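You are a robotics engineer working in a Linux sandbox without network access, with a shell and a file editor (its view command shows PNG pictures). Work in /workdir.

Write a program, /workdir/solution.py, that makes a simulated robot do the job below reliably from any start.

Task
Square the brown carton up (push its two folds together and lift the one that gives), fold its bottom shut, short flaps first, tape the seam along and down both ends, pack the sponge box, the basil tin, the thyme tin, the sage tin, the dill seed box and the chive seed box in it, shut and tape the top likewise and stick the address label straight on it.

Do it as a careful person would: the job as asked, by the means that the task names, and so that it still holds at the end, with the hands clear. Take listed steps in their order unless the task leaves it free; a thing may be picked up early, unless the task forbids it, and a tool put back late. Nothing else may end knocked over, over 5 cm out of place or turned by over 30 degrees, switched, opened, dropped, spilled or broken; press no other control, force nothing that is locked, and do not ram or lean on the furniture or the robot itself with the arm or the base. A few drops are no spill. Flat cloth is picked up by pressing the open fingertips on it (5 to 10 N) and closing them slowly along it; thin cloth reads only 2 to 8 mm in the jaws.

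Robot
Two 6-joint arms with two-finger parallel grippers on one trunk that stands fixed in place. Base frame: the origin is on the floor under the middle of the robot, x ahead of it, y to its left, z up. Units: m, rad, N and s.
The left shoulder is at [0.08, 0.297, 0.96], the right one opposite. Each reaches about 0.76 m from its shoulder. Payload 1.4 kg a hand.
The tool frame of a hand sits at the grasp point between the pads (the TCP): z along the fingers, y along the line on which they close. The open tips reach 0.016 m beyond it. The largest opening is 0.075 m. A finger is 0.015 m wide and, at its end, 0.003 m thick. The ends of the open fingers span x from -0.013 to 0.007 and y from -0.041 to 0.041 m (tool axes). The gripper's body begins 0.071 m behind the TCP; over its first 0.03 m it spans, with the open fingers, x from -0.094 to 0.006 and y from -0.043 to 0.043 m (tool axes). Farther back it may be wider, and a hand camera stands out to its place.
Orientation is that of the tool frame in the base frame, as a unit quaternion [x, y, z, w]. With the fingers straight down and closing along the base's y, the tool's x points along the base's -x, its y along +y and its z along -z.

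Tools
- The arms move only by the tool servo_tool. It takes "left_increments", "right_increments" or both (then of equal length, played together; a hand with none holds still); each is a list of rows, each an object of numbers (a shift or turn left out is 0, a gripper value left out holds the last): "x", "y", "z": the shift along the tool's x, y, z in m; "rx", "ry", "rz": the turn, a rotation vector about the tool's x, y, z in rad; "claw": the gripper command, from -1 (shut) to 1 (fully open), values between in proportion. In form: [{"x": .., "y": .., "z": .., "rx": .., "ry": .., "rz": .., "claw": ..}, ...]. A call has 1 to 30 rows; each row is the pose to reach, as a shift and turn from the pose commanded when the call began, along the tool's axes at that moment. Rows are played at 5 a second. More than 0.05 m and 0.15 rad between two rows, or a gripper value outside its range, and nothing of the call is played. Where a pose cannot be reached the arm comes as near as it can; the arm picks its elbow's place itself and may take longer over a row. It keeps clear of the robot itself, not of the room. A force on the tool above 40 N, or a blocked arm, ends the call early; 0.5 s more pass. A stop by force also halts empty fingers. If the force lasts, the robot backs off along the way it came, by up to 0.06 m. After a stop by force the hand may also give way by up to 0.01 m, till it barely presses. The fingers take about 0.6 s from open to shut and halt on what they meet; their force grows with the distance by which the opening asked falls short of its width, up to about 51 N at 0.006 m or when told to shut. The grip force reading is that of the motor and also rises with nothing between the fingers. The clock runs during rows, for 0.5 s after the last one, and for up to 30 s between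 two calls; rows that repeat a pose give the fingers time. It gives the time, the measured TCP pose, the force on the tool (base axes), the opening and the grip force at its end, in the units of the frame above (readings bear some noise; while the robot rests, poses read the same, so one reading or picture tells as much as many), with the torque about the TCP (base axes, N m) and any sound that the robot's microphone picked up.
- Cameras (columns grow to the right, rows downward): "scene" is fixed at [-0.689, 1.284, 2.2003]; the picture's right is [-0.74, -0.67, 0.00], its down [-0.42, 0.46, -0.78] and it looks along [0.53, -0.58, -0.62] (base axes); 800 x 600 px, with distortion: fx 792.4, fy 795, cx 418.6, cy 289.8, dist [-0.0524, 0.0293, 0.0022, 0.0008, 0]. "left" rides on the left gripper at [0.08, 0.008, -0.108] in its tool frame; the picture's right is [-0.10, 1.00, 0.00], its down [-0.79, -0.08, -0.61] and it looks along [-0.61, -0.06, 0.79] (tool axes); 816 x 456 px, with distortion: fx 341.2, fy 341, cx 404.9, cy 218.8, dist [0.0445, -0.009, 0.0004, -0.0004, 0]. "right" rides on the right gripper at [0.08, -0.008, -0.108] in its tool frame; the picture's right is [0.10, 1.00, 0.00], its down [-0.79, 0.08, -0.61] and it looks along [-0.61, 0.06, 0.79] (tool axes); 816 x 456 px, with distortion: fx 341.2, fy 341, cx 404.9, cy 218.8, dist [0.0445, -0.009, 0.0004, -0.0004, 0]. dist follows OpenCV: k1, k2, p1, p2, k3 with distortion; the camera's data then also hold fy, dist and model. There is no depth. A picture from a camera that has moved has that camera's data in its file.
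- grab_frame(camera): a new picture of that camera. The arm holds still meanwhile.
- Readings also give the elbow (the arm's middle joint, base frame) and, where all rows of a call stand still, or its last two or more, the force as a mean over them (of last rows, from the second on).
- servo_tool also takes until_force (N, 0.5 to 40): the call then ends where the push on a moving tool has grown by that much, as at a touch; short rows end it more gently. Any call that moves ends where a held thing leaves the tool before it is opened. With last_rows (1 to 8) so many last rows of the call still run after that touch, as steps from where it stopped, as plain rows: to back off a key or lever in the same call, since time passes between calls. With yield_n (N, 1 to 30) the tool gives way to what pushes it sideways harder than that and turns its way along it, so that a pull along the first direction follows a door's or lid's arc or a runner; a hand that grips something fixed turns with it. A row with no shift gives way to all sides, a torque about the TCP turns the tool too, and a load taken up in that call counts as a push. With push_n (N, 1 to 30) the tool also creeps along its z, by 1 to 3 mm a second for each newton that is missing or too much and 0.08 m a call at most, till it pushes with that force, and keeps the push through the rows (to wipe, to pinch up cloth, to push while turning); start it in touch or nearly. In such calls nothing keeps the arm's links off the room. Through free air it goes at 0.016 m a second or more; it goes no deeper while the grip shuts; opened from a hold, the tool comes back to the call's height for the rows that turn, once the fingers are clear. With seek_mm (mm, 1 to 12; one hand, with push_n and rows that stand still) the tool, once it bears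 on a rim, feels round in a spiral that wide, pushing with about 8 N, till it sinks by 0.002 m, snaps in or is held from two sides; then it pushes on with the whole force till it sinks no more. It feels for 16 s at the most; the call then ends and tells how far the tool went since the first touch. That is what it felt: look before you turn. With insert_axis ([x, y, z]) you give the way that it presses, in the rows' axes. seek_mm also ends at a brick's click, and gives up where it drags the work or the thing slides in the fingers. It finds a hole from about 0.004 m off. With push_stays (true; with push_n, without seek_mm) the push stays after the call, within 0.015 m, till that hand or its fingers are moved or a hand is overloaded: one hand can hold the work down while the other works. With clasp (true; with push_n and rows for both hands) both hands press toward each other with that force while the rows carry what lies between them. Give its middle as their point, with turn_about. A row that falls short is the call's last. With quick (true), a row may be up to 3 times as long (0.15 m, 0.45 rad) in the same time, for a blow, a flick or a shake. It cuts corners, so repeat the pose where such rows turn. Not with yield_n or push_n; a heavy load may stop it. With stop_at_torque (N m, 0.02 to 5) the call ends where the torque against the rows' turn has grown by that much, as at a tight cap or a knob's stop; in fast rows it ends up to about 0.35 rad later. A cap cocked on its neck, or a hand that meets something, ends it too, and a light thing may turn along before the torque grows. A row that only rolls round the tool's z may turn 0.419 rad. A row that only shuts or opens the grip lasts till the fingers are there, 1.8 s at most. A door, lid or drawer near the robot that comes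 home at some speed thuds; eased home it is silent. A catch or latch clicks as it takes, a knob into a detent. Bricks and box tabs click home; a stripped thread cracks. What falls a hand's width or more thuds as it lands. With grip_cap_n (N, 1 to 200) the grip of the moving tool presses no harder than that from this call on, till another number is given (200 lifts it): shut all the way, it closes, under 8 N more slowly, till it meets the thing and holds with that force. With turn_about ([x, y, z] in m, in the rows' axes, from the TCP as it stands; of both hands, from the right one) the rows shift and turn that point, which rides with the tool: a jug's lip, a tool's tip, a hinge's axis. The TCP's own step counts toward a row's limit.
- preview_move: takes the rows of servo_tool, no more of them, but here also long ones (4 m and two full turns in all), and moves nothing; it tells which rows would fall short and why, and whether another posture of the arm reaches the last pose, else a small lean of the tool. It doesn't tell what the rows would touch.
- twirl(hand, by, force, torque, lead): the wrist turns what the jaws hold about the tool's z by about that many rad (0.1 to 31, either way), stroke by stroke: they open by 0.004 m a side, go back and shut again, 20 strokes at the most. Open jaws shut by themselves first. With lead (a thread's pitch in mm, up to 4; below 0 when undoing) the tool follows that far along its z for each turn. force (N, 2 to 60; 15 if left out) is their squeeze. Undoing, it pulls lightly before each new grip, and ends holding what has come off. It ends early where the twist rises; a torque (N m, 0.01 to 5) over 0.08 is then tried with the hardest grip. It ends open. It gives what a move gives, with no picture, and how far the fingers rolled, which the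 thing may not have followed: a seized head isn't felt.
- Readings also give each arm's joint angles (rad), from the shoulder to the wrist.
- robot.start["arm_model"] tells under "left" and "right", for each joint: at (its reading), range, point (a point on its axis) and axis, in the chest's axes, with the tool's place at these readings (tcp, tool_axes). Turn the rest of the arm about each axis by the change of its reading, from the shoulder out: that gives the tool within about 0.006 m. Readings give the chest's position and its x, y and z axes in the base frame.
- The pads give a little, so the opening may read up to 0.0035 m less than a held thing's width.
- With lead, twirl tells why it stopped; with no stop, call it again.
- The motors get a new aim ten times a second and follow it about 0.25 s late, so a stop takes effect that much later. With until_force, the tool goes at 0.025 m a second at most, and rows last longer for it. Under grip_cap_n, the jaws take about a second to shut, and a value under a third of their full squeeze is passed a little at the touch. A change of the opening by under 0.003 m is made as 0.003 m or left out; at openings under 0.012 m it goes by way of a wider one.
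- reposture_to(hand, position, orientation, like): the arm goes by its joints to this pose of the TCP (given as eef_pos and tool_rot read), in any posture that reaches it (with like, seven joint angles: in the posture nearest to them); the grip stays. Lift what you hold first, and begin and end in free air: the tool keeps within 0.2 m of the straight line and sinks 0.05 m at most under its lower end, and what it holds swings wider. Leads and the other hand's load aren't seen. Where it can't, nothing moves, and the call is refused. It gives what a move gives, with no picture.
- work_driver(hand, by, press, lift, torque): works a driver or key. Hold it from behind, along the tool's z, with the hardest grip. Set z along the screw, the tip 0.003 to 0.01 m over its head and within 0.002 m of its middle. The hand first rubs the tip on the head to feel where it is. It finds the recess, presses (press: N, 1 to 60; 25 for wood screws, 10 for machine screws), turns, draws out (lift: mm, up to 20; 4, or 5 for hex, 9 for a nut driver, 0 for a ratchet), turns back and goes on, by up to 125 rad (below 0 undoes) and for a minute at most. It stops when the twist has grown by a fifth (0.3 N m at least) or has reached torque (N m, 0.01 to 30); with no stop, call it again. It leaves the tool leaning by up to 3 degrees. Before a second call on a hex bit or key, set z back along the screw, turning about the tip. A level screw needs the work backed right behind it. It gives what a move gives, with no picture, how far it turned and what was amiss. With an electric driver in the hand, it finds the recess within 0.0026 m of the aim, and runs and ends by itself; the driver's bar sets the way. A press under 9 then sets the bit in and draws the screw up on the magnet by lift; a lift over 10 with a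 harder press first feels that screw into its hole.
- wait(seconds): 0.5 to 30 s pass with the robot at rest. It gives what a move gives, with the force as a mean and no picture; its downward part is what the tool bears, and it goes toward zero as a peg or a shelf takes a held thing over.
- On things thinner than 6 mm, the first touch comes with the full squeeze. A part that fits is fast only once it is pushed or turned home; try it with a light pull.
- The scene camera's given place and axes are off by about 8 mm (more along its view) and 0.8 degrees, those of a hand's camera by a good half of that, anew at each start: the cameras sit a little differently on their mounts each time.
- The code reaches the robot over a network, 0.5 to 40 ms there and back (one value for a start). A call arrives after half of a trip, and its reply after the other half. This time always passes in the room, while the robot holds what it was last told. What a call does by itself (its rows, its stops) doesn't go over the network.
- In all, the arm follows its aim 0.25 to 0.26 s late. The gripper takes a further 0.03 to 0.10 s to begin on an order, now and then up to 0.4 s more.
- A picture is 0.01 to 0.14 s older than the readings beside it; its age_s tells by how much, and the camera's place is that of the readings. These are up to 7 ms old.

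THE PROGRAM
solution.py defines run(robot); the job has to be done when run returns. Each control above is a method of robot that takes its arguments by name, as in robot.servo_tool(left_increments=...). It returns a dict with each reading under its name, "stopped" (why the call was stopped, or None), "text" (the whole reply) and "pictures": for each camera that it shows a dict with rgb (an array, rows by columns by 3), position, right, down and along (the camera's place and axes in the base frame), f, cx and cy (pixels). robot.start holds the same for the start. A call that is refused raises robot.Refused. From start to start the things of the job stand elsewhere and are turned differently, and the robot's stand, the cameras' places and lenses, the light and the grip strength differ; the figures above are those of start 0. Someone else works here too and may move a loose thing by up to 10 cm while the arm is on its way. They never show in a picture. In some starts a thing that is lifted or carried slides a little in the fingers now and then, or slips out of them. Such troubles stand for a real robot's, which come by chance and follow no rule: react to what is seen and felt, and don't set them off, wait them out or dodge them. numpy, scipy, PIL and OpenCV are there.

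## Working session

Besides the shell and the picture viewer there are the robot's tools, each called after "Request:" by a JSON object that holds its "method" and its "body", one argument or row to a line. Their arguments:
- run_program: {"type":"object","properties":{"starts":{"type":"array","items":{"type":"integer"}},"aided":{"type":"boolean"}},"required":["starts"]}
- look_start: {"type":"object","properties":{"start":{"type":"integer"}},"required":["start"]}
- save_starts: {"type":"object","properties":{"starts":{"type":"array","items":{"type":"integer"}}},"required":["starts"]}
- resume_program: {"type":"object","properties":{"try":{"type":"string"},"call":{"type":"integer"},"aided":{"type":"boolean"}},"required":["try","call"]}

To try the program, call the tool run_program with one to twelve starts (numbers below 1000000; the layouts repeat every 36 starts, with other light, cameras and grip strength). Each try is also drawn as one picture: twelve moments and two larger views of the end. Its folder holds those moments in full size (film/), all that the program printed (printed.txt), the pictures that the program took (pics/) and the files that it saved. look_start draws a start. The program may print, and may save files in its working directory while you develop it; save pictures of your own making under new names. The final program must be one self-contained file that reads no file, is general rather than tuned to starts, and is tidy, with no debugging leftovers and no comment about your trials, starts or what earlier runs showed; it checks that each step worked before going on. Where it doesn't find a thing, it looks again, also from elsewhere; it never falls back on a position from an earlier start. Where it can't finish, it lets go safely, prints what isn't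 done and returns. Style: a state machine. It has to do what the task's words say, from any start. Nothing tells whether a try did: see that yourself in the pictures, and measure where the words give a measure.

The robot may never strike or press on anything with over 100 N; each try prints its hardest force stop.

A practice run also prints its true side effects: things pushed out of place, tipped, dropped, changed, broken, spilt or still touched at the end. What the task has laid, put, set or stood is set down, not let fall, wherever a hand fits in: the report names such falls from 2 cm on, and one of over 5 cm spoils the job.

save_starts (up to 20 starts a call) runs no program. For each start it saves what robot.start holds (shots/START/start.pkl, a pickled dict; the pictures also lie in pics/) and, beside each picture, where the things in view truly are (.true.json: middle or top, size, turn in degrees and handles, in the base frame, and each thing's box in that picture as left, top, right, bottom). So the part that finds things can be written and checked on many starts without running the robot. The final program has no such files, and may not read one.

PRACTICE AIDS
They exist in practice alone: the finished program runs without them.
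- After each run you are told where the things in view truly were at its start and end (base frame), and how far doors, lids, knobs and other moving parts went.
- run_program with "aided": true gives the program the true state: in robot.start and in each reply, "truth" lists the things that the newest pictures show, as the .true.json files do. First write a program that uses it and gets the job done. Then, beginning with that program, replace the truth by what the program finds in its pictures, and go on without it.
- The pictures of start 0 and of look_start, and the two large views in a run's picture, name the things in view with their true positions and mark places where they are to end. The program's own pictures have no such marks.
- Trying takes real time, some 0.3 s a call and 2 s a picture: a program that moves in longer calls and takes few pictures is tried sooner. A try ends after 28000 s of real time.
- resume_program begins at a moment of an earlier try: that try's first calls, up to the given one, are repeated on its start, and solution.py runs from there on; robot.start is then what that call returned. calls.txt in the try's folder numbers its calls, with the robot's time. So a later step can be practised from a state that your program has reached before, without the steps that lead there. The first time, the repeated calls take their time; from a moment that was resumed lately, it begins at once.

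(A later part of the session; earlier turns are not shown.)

```bash
cd /workdir; cat src/h_job.py | sed -n 420,700p
```

```text
            self.move_gun(self.parking)
        B = self.settle((48, 56, 64), [astride(), on_corner()], held=TAPING)
        G = self.take_gun(TAPING_HOLD)
        rig.follow(RIGHT, bearing(raised(G, 0.06), self.hold), speed=0.08)
        rig.travel(RIGHT, bearing(B @ on_seam(-0.16, 0.03), self.hold), speed=0.15)
        self.reach(B, astride(0.09), 0.055)
        self.hold = self.eyes.find_hold(self.hold, trusting=self.attempt > 1)
        rig.loads[RIGHT] = carried(inv(self.hold), GUN_SHAPE)
        self.strips[bench.carton.lie] += 1
        self.tape_lacking = False
        self.lay_tape(B)
        rig.travel(LEFT, REST[LEFT])
        self.park_gun()
        self.eyes.find_carton()
        return State.CHECK_TAPE

    def check_tape(self):
        lie = self.bench.carton.lie
        if not self.bench.carton.shut:
            return State.FOLD_LONG
        if lie is Lie.BOTTOM_UP:
            self.settle(TURNING_YAWS, TURNING, beyond=0.05)
        else:
            self.settle(LABELLING_YAWS, LABELLING)
        if self.eyes.sees_bare_end():
            self.tape_lacking = self.strips[lie] < 2
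            if self.tape_lacking:
                return State.TAPE
            print('The tape may not run down both ends.')
        return State.TURN if lie is Lie.BOTTOM_UP else State.RETURN_GUN

    def lay_tape(self, B):
        """Roll the tape up one short wall, along the seam and down the other, then cut it."""
        rig, lead = self.rig, np.zeros(3)

        def gun(along, height, lean=0, push=NO_FORCE):
            command = bearing(B @ on_seam(along, height, lean), self.hold, B[:3, :3] @ push)
            return {RIGHT: shifted(command, B[:3, :3] @ (lead * (push == 0)))}

        def roll(along, height, lean=0, push=NO_FORCE, speed=0.04, within=0.004):
            """The tape holds the soft arm back, so the command leads by as much as the roller is seen to lag."""
            for _ in range(4):
                rig.move(gun(along, height, lean, push), speed=speed, turn=0.3, dwell=1)
                miss = vec(0, along, height + 0.003) - apply(inv(B) @ rig.at(RIGHT) @ inv(self.hold), ROLLER)
                if push.any():
                    miss *= (push == 0) * (0, 1, 1)
                if norm(miss) < within:
                    return
                lead[:] = np.clip(lead + 0.8 * miss, -0.025, 0.025)

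        def left(touch):
            return self.commands(B, touch)

        roll(-0.16, -0.055, speed=0.08)
        self.work(B, astride(0.06), astride(0.01), astride(force=-20 * Z), speed=0.05, dwell=2)
        self.expect(flaps=rad([90] * 4))
        rig.move(gun(-0.14, -0.06), gun(-0.125, -0.06, 0, 6.5 * Y) | left(astride(force=-20 * Z - 4 * Y)), speed=0.04, dwell=2)
        roll(-0.125, -0.012, 0, 6.5 * Y, speed=0.03)
        rig.move(gun(-0.128, -0.006) | left(astride(force=-20 * Z)), speed=0.04)
        roll(-0.128, 0.017)
        roll(-0.104, 0.017)
        lead[2] = 0
        rig.move(gun(-0.102, 0.0115, 0, -7 * Z), speed=0.04, dwell=1)
        roll(-0.055, 0.0115, 0, -7 * Z, speed=0.03, within=0.01)
        self.work(B, astride(0.06), speed=0.06)
        rig.travel(LEFT, left(on_corner(0.025))[LEFT], 0)
        self.work(B, on_corner(force=2), on_corner(force=20), speed=0.06, dwell=2)
        rig.move(gun(0.03, 0.0115, 26, -7 * Z), speed=0.05, turn=0.3)
        roll(0.105, 0.0115, 52, -7 * Z, speed=0.05)
        rig.move(gun(0.11, 0.014, 52), speed=0.04)
        roll(0.135, 0.013, 52)
        rig.move(gun(0.148, -0.005, 52), gun(0.148, -0.018, 52), speed=0.04, dwell=1)
        roll(0.134, -0.02, 52, within=0.003)
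        lead[1] = 0
        for height in -0.021, -0.06:
            rig.move(gun(0.125, height, 52, -5.5 * Y), speed=0.03, dwell=2)
        for lean in (40, 33):
            rig.move(gun(0.125, -0.06, lean, -5.5 * Y), speed=0.04, turn=0.25, dwell=2)
        lead[:] = 0
        rig.move(gun(0.135, -0.06, 36), gun(0.155, -0.04, 40), speed=0.05)
        self.work(B, on_corner(force=2), speed=0.05, dwell=1)
        rig.move(gun(0.15, 0.035, 45) | left(on_corner(0.04)), gun(0.03, 0.045, 26), gun(-0.08, 0.05), speed=0.09)

    def return_gun(self):
        distance, angle = apart(self.bench.gun, self.bench.station)
        if distance < 0.02 and angle < rad(12):
            return State.LABEL
        self.move_gun(self.bench.station)
        return State.RETURN_GUN

    # ---- turning over and packing

    def turn(self):
        carton = self.bench.carton
        if carton.lie is Lie.UPRIGHT:
            return State.PACK
        if carton.lie is Lie.BOTTOM_UP:
            self.settle(TURNING_YAWS, TURNING, beyond=0.05)
            self.swing(FIRST_QUARTER, Lie.ON_SIDE)
        else:
            self.swing(SECOND_QUARTER, Lie.UPRIGHT)
        return State.TURN

    def swing(self, way, lie):
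        """Lift the carton on an off-centre axle, so that it swings, and roll it on to a quarter turn."""
        carton, (start, top, *roll) = self.bench.carton, np.array(way)
        C = carton.place
        self.reach(C, on_axle(*start, gap=0.02))
        self.attempting(place=C @ pose(X * roll[-1][0]), lie=lie, flaps=np.zeros(4))
        self.work(C, on_axle(*start, force=8), speed=0.05, dwell=1)
        self.work(C, *(on_axle(*start + (top - start) * t, force=8) for t in (0.35, 0.7, 1)), speed=0.04, turn=0.3, dwell=2)
        self.work(C, *(on_axle(*stop, force=8) for stop in roll), speed=0.04, dwell=2)
        self.work(C, on_axle(*roll[-1], gap=0.02), speed=0.05)
        self.eyes.find_carton()

    def pack(self):
        waiting = [ware for ware in WARES if ware not in self.packed]
        if not waiting:
            return State.FOLD_SHORT
        if not self.packed and self.bench.carton.flaps[::2].max() > rad(9):
            self.spread(self.settle(FOLDING_YAWS, FOLDING))
        if not self.packed or self.attempt:
            self.settle((-35, -20, -5), PACKING)
            self.rig.travel(RIGHT, REST[RIGHT])
            self.eyes.find_wares(waiting)
        self.pick(waiting[0])
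        self.stow(*self.in_hand)
        self.eyes.find_carton()
        return State.PACK

    def pick(self, ware):
        """Take a ware by its top with the left hand."""
        rig, opening, ideal = self.rig, min(JAW, ware.size[1] + 0.022), packing_lean(ware.along)

        def grasp_at(place):
            def worth(way):
                q, margin = inverse(LEFT, place @ pose(R=Rz(way[0])) @ on_ware(ware, way[1]))
                room = rig.clearance(LEFT, q, opening, ('table', 'tray', ware.name))
                ease = 3 * min(margin, 0.15) + 0.2 * min(q[2], 1) - 0.02 * abs(q[5])
                return ease + 40 * min(room, 0.012) - 0.3 * abs(way[1] - ideal)

            turn, lean = max(grid(rad(np.arange(0, 360, 45 if ware.round else 180)), ideal + rad((-25, -15, -8, 0, 8))), key=worth)
            return pose(R=Rz(turn)) @ on_ware(ware, lean)

        place, grasp = self.come_over(LEFT, self.bench.wares[ware.name], grasp_at, lambda: self.eyes.find_ware(ware), (0.06, 0.03), opening)
        T = place @ grasp
        rig.follow(LEFT, raised(T, 0.027), T, speed=0.05, dwell=1)
        rig.grip(LEFT, 0, force=15)
        if abs(rig.width(LEFT) - ware.size[1]) > 0.005:
            rig.grip(LEFT, opening)
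            raise Trouble(f'the hand missed the {ware.name}')
        self.in_hand, rig.loads[LEFT] = (ware, grasp), balls(inv(grasp)[:3, 3], ware.size[2] / 2 + 0.005)
        self.bench.forget(ware.name)
        rig.follow(LEFT, raised(T, 0.06))

    def put_back(self):
        ware, grasp = self.in_hand
        place = self.bench.wares[ware.name]
        self.rig.travel(LEFT, raised(place @ grasp, 0.06))
        self.rig.follow(LEFT, raised(place @ grasp, 0.002), speed=0.05, dwell=1)
        self.release_ware(place)

    def release_ware(self, place):
        ware, self.in_hand, self.rig.loads[LEFT] = self.in_hand[0], None, NO_LOAD
        self.bench.set_ware(ware, place)
        self.rig.grip(LEFT, min(JAW, ware.size[1] + 0.015))
        self.rig.follow(LEFT, raised(self.rig.aim[LEFT], 0.05))

    def stow(self, ware, grasp):
        rig, floor, lean = self.rig, raised(self.bench.carton.place, 0.008), np.arctan2(grasp[2, 0], -grasp[2, 2])
        boxes, held = shaft(floor) + rig.around(('carton', 'table')), inv(on_ware(ware, lean))

        def fitted(across, along, height, room, hold):
            T = floor @ in_carton(ware, lean, across, along, height)
            T = rig.eased(LEFT, T, held[:3, 3], boxes, ware.size[1] + 0.006, room, hold)
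            thing = inv(floor) @ T @ held
            return raised(T, height + abs(thing[2, :3]) @ ware.size / 2 - thing[2, 3])

        over = 0.006 + max(other.base + other.size[2] for other in self.packed or [ware])
        way = [fitted(0, 0.023, height, 0.012, 0.3) for height in (0.19, 0.14, 0.11, over + 0.015)]
        down = [fitted(ware.across, ware.along, over, 0.005, 1), fitted(ware.across, ware.along, ware.base + 0.003, 0.005, 2)]
        rig.travel(LEFT, way[0])
        try:
            rig.follow(LEFT, *way[1:], speed=0.08)
            rig.follow(LEFT, *down, speed=0.04, dwell=1)
            self.count_packed()
            rig.grip(LEFT, ware.size[1] + 0.008)
            rig.follow(LEFT, raised(down[-1], max(0.03, over - ware.base)), way[-1], speed=0.05)
            if ware is WARES[0]:
                rig.grip(LEFT, 0)
                rig.follow(LEFT, *(rig.eased(LEFT, floor @ T, FINGERTIP, boxes, 0.0, 0.005, 2) for T in MAKING_ROOM), speed=0.04)
        except Slipped:
            self.count_packed()
        finally:
            rig.follow(LEFT, *(T for T in way[2:0:-1] if T[2, 3] > rig.aim[LEFT][2, 3]), way[0])

    def count_packed(self):
        self.packed.append(self.in_hand[0])
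        self.in_hand, self.rig.loads[LEFT] = None, NO_LOAD

    # ---- labelling

    def label(self):
        rig = self.rig
        if self.eyes.sees_label_on_carton():
            return State.DONE
        self.settle(LABELLING_YAWS, LABELLING)
        L = self.eyes.find_label()
        rig.travel(RIGHT, L @ on_label(-0.03, 0.06), 0.024)
        rig.follow(RIGHT, L @ on_label(-0.03, 0.004), L @ on_label(), speed=0.04, dwell=1)
        rig.follow(RIGHT, L @ on_label(0.003, 0.009), speed=0.02, dwell=2, opening={RIGHT: 0.01})
        rig.follow(RIGHT, L @ on_label(0.005, 0.012), speed=0.02, dwell=1)
        rig.grip(RIGHT, 0, force=20)
        rig.follow(RIGHT, L @ on_label(0.008, 0.035), L @ on_label(0.02, 0.07), L @ on_label(0.02, 0.15), speed=0.04)
        self.lay_label()
        self.eyes.find_carton()
        return State.LABEL

    def lay_label(self):
        """Set the hanging end down, lay the rest after it, and hold it down while the jaws let go."""
        rig = self.rig
        with contextlib.suppress(Trouble):
            self.reach(self.bench.carton.crease, smoothing(0.13, 0.06))
        B = self.bench.carton.crease
        rig.follow(RIGHT, B @ unrolling(52, 0.065), speed=0.1)
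        rig.follow(RIGHT, B @ unrolling(52, 0.035), speed=0.06, dwell=3)
        B = B @ self.eyes.find_hanging_label(B)
        rig.follow(RIGHT, B @ unrolling(52, 0.02), *(B @ unrolling(slope) for slope in (52, 42, 30, 20, 10, 2)), speed=0.035, dwell=1)
        self.dab(B, np.linspace(0.048, -0.005, 5))
        rig.follow(RIGHT, B @ unrolling(2, 0.004), opening={RIGHT: 0.01}, dwell=3)
        rig.follow(RIGHT, B @ pose(-0.04 * Y) @ unrolling(2, 0.004), speed=0.03)
        rig.follow(RIGHT, B @ pose(-0.1 * Y) @ unrolling(2, 0.04))
        self.dab(B, np.linspace(-0.005, -0.05, 5))
        self.work(B, smoothing(-0.05, 0.05), speed=0.06)

    def dab(self, B, places):
        """Press the label down at these places along it; a stroke would drag the carton."""
        for before, along in zip(np.r_[places[0], places], places):
            self.work(B, smoothing(before, 0.008), smoothing(along, 0.008), smoothing(along, force=3.5), speed=0.06, dwell=2)


def run(robot):
    rig = Rig(robot)
    bench = Bench(rig)
    job = Job(rig, bench, Eyes(rig, bench))
    job.carry_out()
    job.leave()
    if job.state is not State.DONE:
        left_out = ', '.join(ware.name for ware in WARES if ware not in job.packed) or 'nothing'
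        print(f'Not done: {job.state.value}, and all that follows it. Not packed: {left_out}.')
```

```bash
cd /workdir; cat src/g_touches.py src/e_things.py
```

```text
# ------------------------------------------------------------------ how the hands meet the things
# A touch is a tool pose and the force that its fingertip exerts, both in the carton's frame: x across
# the carton and away from the robot, y along it to the left, z up.


def fingertip(p, R, point=FINGERTIP):
    return pose(p, R) @ pose(-np.asarray(point))


def leaning(hand, lean, pitch=0.0):
    """Fingers down, with the wrist leaning out to the hand's own side."""
    return Ry(pitch) @ Rx(-SIDE[hand] * lean) @ DOWN


def on_flat(height, force=0.0):
    """Both hands on top of the flat carton."""
    return {hand: (fingertip((-0.01, 0.09 * side - 0.015, 0.01 - 0.002 * side + height), leaning(hand, 0.6, -0.15)), -Z * force)
            for hand, side in SIDE.items()}


def at_folds(angle, force=0.0, gap=0.0, height=0.0):
    """The left hand stops one fold of the flat carton while the right one lifts the other by an angle.

    At first the fingers stand nearly upright and push level with the creases, or they would slip over the folds or wedge them shut."""
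    stop = vec(-0.01, 0.112 + gap, 0.001)
    fold = vec(-0.01, -0.11 - gap - 0.152 * np.cos(angle), 0.152 * np.sin(max(angle, rad(2))) + 0.0017)
    push, seat = unit(stop - fold) * force, -Z * (2.5 + force / 5) * (height == 0)
    left, right = (np.interp(deg(angle), (25, 50), leans) for leans in ((0.3, 0.5), (0.15, 0.6)))
    return {LEFT: (fingertip(stop + Z * height, leaning(LEFT, left, -0.15)), seat - push),
            RIGHT: (fingertip(fold + Z * height, leaning(RIGHT, right, -0.15)), push)}


def rising(lying, goal, angle, lift=0.0):
    """The middle of the open tube on its way from lying to standing, with z toward its bottom flaps."""
    height = WALL * np.cos(angle) + (HEIGHT / 2 + FLAP) * np.sin(angle) + lift
    return raised(blend(lying, goal, angle / (np.pi / 2)), height) @ pose(R=Ry(angle - np.pi / 2))


def on_flap(hand, slant, tilt=0.0, drop=0.0, depth=0.028):
    """The jaws round the edge of the tube's upper long flap, in the frame that rising gives."""
    side = SIDE[hand]
    R = axes((0, -side * np.sin(slant), -np.cos(slant)), (0, side * np.cos(slant), -np.sin(slant)))
    return pose((WALL - BOARD / 2, side * 0.04, HEIGHT / 2 + FLAP), Ry(tilt)) @ pose((drop, 0, -depth), R)


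def flipping(hand, slant, lying, goal):
    """The poses that stand the tube up: lift the flap's edge with open jaws, then pinch it and turn it upright."""
    start, caged = rising(lying, goal, 0), rad(30)
    reach = [start @ on_flap(hand, slant, caged, depth=depth) for depth in (-0.035, 0.028)]
    tip = [rising(lying, goal, a) @ on_flap(hand, slant, caged - a, 0.02) for a in np.linspace(0, caged, 3)]
    pinch = rising(lying, goal, caged) @ on_flap(hand, slant, depth=0.02)
    turn = [rising(lying, goal, a, 0.025) @ on_flap(hand, slant, depth=0.02) for a in np.linspace(caged, np.pi / 2, 6)]
    return reach, tip, pinch, turn


def at_ends(gap=0.0, force=0.0, height=-0.022):
    """The closed fingertips on the two short walls."""
    return {hand: (fingertip((0, side * (END + 0.003 + gap), height), leaning(hand, rad(30), 0.3 * side - 0.4)),
                   -Y * side * force) for hand, side in SIDE.items()}


def on_short_flaps(angle, force=0.0, gap=0.0):
    touches, lean = {}, rad(np.interp(deg(angle), (0, 90, 140, 160), (30, 15, 0, -4)))
    for hand, side in SIDE.items():
        out, along = vec(0, side * np.cos(angle), np.sin(angle)), vec(0, -side * np.sin(angle), np.cos(angle))
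        radius = np.interp(deg(angle), (90, 170), (0.052, 0.044))
        p = vec(-0.032, side * (END - BOARD / 2), 0) + along * radius + out * (0.005 + gap)
        touches[hand] = fingertip(p, leaning(hand, lean)), -out * force
    return touches


def on_long_flap(hand, angle, radius, force=NO_FORCE, gap=0.0):
    """The left hand works the far flap and the right hand the near one; a force's x points inward."""
    side = SIDE[hand]
    out, along = vec(side * np.cos(angle), 0, np.sin(angle)), vec(-side * np.sin(angle), 0, np.cos(angle))
    p = vec(side * (WALL - BOARD / 2), 0, 0) + along * radius + out * (0.002 + gap)
    if hand == LEFT:
        R = leaning(hand, rad(45), -angle / 9)
    else:
        R = leaning(hand, rad(45), angle / 9 - rad(25)) @ Rz(-np.pi / 2)
    return fingertip(p, R, (0.007, -side * 0.003, 0.016)), force * vec(-side, 1, 1)


def spreading(out, height=0.0, force=0.0):
    """The fingertips inside the long flaps and so far out beyond the walls, in line so that they don't turn the carton."""
    turns = {LEFT: leaning(LEFT, rad(50), rad(6)), RIGHT: leaning(RIGHT, rad(45), -rad(25)) @ Rz(-np.pi / 2)}
    return {hand: (fingertip((-side * (WALL - BOARD + out), 0, 0.06 + height), turns[hand], (0.007, -side * 0.003, 0.016)),
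                   -X * side * force)
            for hand, side in SIDE.items()}


def astride(height=0.0, force=NO_FORCE):
    """The left hand's open fingers on both long flaps."""
    return {LEFT: (fingertip((0, 0.05, 0.004 + height), leaning(LEFT, rad(15)) @ Rz(np.pi / 2), (0.007, 0, 0.016)), force)}


def on_corner(height=0.0, force=0.0):
    """Both left fingertips, edge on so that they don't sink in, on the far corner of the top and out of the tape gun's way."""
    R = Rz(rad(50)) @ Ry(rad(64)) @ DOWN @ Rz(rad(178))
    return {LEFT: (fingertip((0.058, 0.055, 0.003 + height), R, (0.007, 0, 0.016)), -Z * force)}


def on_axle(x, z, pitch, gap=0.0, force=0.0):
    """The closed fingertips as an axle through the short walls, for the carton to swing on."""
    return {hand: (fingertip((x - 0.004 * side, side * (END + 0.002 + gap), z), leaning(hand, rad(38), rad(pitch))),
                   force * vec(0, -side, 0.07)) for hand, side in SIDE.items()}


def on_seam(along, height, lean=0.0):
    """The tape gun with its roller so far along the seam and over the top, leaning forward by some degrees."""
    return pose((0, along, 0.003 + height), Rx(-rad(lean)) @ np.column_stack([-Z, -Y, -X])) @ pose(-ROLLER)


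# The right tool in the gun's frame: for moving it about, and for taping with its nose down.
CARRYING_HOLDS = [pose((-0.068, -0.017, 0), Ry(-lean) @ DOWN) for lean in (0.55, 0.4, 0.25, 0.1)]
TAPING_HOLD = pose((-0.045, -0.017, 0), DOWN @ Rz(np.pi))


def bearing(G, hold, force=NO_FORCE):
    """The right hand's command for having the gun at G, with its roller exerting a force."""
    T, back = G @ hold, inv(hold)
    return pressing(RIGHT, T, GUN_WEIGHT, apply(back, GUN_CENTRE)) @ inv(T) @ pressing(RIGHT, T, force, apply(back, ROLLER))


def packing_lean(along):
    """The hand fits in the carton only if it leans the more, the farther along it reaches."""
    return rad(5) + 6.5 * along


def on_ware(ware, lean):
    return fingertip((0, 0, ware.size[2] / 2 - 0.015), Ry(-lean) @ np.diag([1.0, -1, -1]))


def in_carton(ware, lean, across, along, height):
    """The left tool holding a ware so high over the carton's floor, in the floor's frame."""
    R = Rz(np.pi / 2) @ Rx(-8 * across) @ Ry(lean - packing_lean(along))
    return pose((across, along, height + ware.size[2] / 2), R) @ on_ware(ware, lean)


def shaft(floor):
    """The open carton's walls and flaps, as boxes."""
    sides = ((WALL - BOARD, END), (END - BOARD, WALL)) * 2
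    return [(floor @ pose(R=Rz(k * np.pi / 2)) @ pose((inside + 0.03, 0, 0.085)), vec(0.03, span + 0.06, 0.085))
            for k, (inside, span) in enumerate(sides)]


def on_label(along=0.0, height=0.0):
    """The right jaws round the label's free end, pointing down along it, in the label's frame."""
    R = Ry(rad(40)) @ Rz(rad(-18)) @ np.column_stack([Y, Z, X])
    return fingertip((along - 0.045, 0, height), R, (-0.003, 0, 0.016))


def unrolling(slope, height=0.0):
    """The right hand holding the label taut at a slope in degrees, with its other end stuck where it belongs."""
    return raised(LABEL_PLACE, height) @ on_label(0.0897 - 0.087 * np.cos(rad(slope)), 0.0103 + 0.087 * np.sin(rad(slope)))


def smoothing(along, height=0.0, force=0.0):
    return {LEFT: (fingertip(apply(LABEL_PLACE, (along, 0, height)), leaning(LEFT, rad(30))), -Z * force)}


# What the hands must be able to reach in each step.
SQUARING = [at_folds(0, gap=0.008), at_folds(rad(45))]
SQUARED = [at_folds(rad(75)), *({LEFT: (T, NO_FORCE)} for T in flipping(LEFT, rad(30), pose(), pose())[0])]
FOLDING_YAWS, TURNING_YAWS, LABELLING_YAWS = (0, 10, 20), (-8, 0, 8), (-10, 0, 10)
FOLDING = [on_short_flaps(0, gap=0.02), on_short_flaps(rad(140)),
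           {hand: on_long_flap(hand, 0, 0.061, gap=0.02) for hand in HANDS},
           {hand: on_long_flap(hand, 0, -0.015, gap=0.015) for hand in HANDS}]
TAPING = [on_seam(-0.15, -0.06), on_seam(-0.16, 0.03), on_seam(-0.11, 0.018), on_seam(0.03, 0.012, 26), on_seam(0.125, 0.012, 52),
          on_seam(0.148, -0.015, 52), on_seam(0.125, -0.066, 33), on_seam(0.155, -0.04, 40), on_seam(0.15, 0.035, 45)]
# The axle's place and the hands' pitch in each quarter turn: up till the carton hangs aslant, back, down onto
# its far edge, and forward over that edge.
FIRST_QUARTER = [(-0.055, 0.125, -55), (-0.04, 0.197, 8), (-0.075, 0.197, 8), (-0.07, 0.181, 8), (-0.025, 0.173, 12),
                 (0.005, 0.158, 15), (0.015, 0.132, 15)]
SECOND_QUARTER = [(-0.045, WALL, -30), (-0.04, 0.14, 10), (-0.1, 0.14, 10), (-0.095, 0.121, 10), (-0.05, 0.12, 12),
                  (-0.02, 0.11, 15), (-0.01, 0.095, 15)]
TURNING = [on_axle(x, z + TABLE - BOTTOM_UP, pitch, 0.02) for x, z, pitch in FIRST_QUARTER[::2] + SECOND_QUARTER[::2]]
PACKING = [{LEFT: (raised(in_carton(ware, 0, ware.across, ware.along, ware.base), TABLE + 0.008 - UPRIGHT), NO_FORCE)}
           for ware in WARES[:4]]
LABELLING = [{RIGHT: (unrolling(slope, height), NO_FORCE)} for slope, height in ((52, 0.05), (2, 0))] + [smoothing(-0.05)]
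# The closed fingers push the first ware against the near wall.
MAKING_ROOM = [fingertip((across, 0.006, height), Rz(np.pi / 2) @ Rx(roll) @ Ry(-0.1) @ np.diag([1.0, -1, -1]))
               for across, height, roll in ((0.035, 0.06, -0.15), (0.035, 0.026, -0.15), (-0.014, 0.026, 0.05), (0, 0.07, 0))]


# ------------------------------------------------------------------ the things on the table

WALL, END = 0.0785, 0.1135  # half the carton's outer width and length
BOARD, FLAP, HEIGHT = 0.0035, 0.075, 0.1
TAPE, SHUT = 0.024, rad(80)  # half the tape's width; only tape keeps a long flap farther in than this
SPRUNG = rad((52, 90, 52, 90))  # where the folded flaps come to rest
BOTTOM_UP, UPRIGHT = TABLE + 0.176, TABLE + 0.103  # heights of the upper crease
TRAY_TOP = TABLE + 0.009
TRAY = vec(0.095, 0.135, 0.0045)
POSTER_LEAN = rad(30)

GUN_HEIGHT, HANDLE_WIDTH = TABLE + 0.038, 0.022
ROLLER, GUN_CENTRE, GUN_WEIGHT = vec(0.141, -0.05, 0), vec(0.035, 0, -0.005), vec(0, 0, 2.9)
GUN_SHAPE = np.r_[balls(grid(np.linspace(-0.137, -0.02, 6), [-0.017], [0]), 0.017),
                  balls([(0.04 + 0.03 * np.cos(a), 0.012 + 0.03 * np.sin(a), 0) for a in rad(range(0, 360, 45))], 0.027),
                  balls(grid((0.1, 0.125), [-0.04], [0]), 0.027)]
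LABEL = vec(0.057, 0.038, 0)
LABEL_ON_FEEDER = pose((-0.005, -0.137, 0.046))  # from the tape gun's place
LABEL_PLACE = pose((-0.036, 0, 0.003), Rz(np.pi / 2))  # from the middle of the carton's top


@dataclass(eq=False)
class Ware:
    """One of the goods: its size has y where the jaws close; then come its place on the tray and where it goes in the carton."""
    name: str
    tint: tuple
    size: np.ndarray
    on_tray: tuple
    across: float
    along: float
    base: float = 0.0

    @property
    def round(self):
        return self.size[0] == self.size[1]


# The goods lie near the carton's middle, where they leave the short flaps room to be folded well in.
TIN = vec(0.05, 0.05, 0.032)
WARES = [Ware('sponge box', (0.62, -0.8), vec(0.08, 0.052, 0.042), (-0.047, 0.082), -0.008, 0.005),
         Ware('basil tin', (-0.18, -0.52), TIN, (0.05, -0.088), 0.04, 0.033),
         Ware('thyme tin', (0.28, 0.2), TIN, (0.05, 0), 0.04, -0.032),
         Ware('sage tin', (-0.1, 0.1), TIN, (0.05, 0.088), -0.04, 0, base=0.041),
         Ware('dill seed box', (0.3, -1.1), vec(0.06, 0.042, 0.024), (-0.047, -0.09), 0.04, 0, base=0.03),
         Ware('chive seed box', (0.53, -0.03), vec(0.042, 0.06, 0.024), (-0.047, -0.008), 0.035, 0, base=0.054)]


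def standing_at(x, y, yaw, z=TABLE):
    return pose((x, y, z), Rz(yaw))


def under(T, z):
    """Where a thing comes to stand if it drops from T."""
    return standing_at(T[0, 3], T[1, 3], yaw_of(T), z)


def gun_boxes(T):
    return {'gun roll': (T @ pose((0.04, 0.012, 0)), vec(0.05, 0.05, 0.029)),
            'gun nose': (T @ pose((0.11, -0.035, 0)), vec(0.045, 0.03, 0.029)),
            'gun handle': (T @ pose((-0.08, -0.017, 0)), vec(0.073, 0.013, 0.018))}


class Lie(Enum):
    """How the carton rests on the table."""
    TUBE = 'on a long wall, open at both ends'
    BOTTOM_UP = 'bottom up'
    ON_SIDE = 'on a long wall, with its bottom shut'
    UPRIGHT = 'upright'


@dataclass
class Carton:
    """The carton's place on the table, how far it is opened, and how far its upper flaps are folded in."""
    place: np.ndarray
    lie: Lie = Lie.TUBE
    opening: float = rad(2)
    flaps: np.ndarray = field(default_factory=lambda: np.zeros(4))  # far, left, near, right

    @property
    def gaping(self):
        return self.flaps[::2].max() < rad(40)

    @property
    def shut(self):
        return self.flaps[::2].min() > SHUT

    @property
    def crease(self):
        return raised(self.place, (BOTTOM_UP if self.lie is Lie.BOTTOM_UP else UPRIGHT) - TABLE)

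    @property
    def bounds(self):
        """The lowest and highest corner of a box round it, in the frame of its place."""
        reach = HEIGHT / 2 + FLAP
        if self.lie is Lie.TUBE:
            over, up = 0.152 * np.cos(self.opening), 0.152 * np.sin(self.opening)
            return vec(-reach, -END - max(over, 0), 0), vec(reach, END - min(over, 0), up + 2 * BOARD)
        if self.lie is Lie.ON_SIDE:
            return vec(-reach, -END, 0), vec(HEIGHT / 2 + BOARD, END, 2 * WALL)
        return vec(-WALL, -END, 0), vec(WALL, END, self.crease[2, 3] - TABLE + max(FLAP * np.cos(self.flaps.min()), BOARD))

    @property
    def box(self):
        low, high = self.bounds
        return self.place @ pose((low + high) / 2), (high - low) / 2


class Bench:
    """What is known of the things on the table, kept as the rig's obstacles."""

    def __init__(self, rig):
        self.obstacles = rig.obstacles
        self.marks = np.zeros((0, 2))
        self.station = self.gun = self.tray = self.carton = None
        self.cartons, self.wares = (), {}

    def stands_on_table(self, T, half):
        self.marks = np.r_[self.marks, apply(T, corners(half))[:, :2]]

    def on_the_table(self, points):
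        """How far points lie inside the part of the table that things were seen to stand on."""
        planes = ConvexHull(self.marks).equations
        return -(points[:, :2] @ planes[:, :2].T + planes[:, 2]).max()

    def set_poster(self, foot):
        self.obstacles['poster'] = foot @ pose(R=Ry(POSTER_LEAN)) @ pose((0.1, 0, 0.15)), vec(0.1, 0.215, 0.155)
        self.stands_on_table(foot, (0, 0.21, 0))

    def set_tray(self, T):
        self.tray = raised(T, TRAY[2])
        self.obstacles['tray'] = self.tray, TRAY
        self.stands_on_table(T, TRAY)
        for ware in WARES:
            self.set_ware(ware, self.tray @ pose((*ware.on_tray, TRAY[2] + ware.size[2] / 2)))

    def set_station(self, T):
        """T is the tape gun's own place, on a board that it shares with the label feeder."""
        self.station = T
        board = T @ pose((0, -0.068, -0.0335)), vec(0.165, 0.135, 0.0045)
        edge = apply(board[0], corners(board[1]))[:, 1].min()
        self.obstacles.update({'board': board, 'feeder': (T @ pose((0.008, -0.137, 0.01)), vec(0.075, 0.06, 0.039)),
                               'wall': (pose((0.5, edge - 0.235, 1.2)), vec(1, 0.2, 1))})
        self.stands_on_table(*board)

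    def set_gun(self, T):
        self.gun = T
        self.forget('gun')
        if T is not None:
            self.obstacles.update(gun_boxes(T))

    def set_ware(self, ware, T):
        self.wares[ware.name] = T
        self.forget(ware.name)
        if T is not None:
            self.obstacles[ware.name] = T, ware.size / 2

    def set_carton(self, *cartons):
        """The first is how the carton should be, any others are how it may be."""
        self.carton, self.cartons = cartons[0], cartons
        self.forget('carton')
        self.obstacles.update({f'carton {k}': carton.box for k, carton in enumerate(cartons)})

    def forget(self, prefix):
        for name in [name for name in self.obstacles if name.startswith(prefix)]:
            del self.obstacles[name]
```

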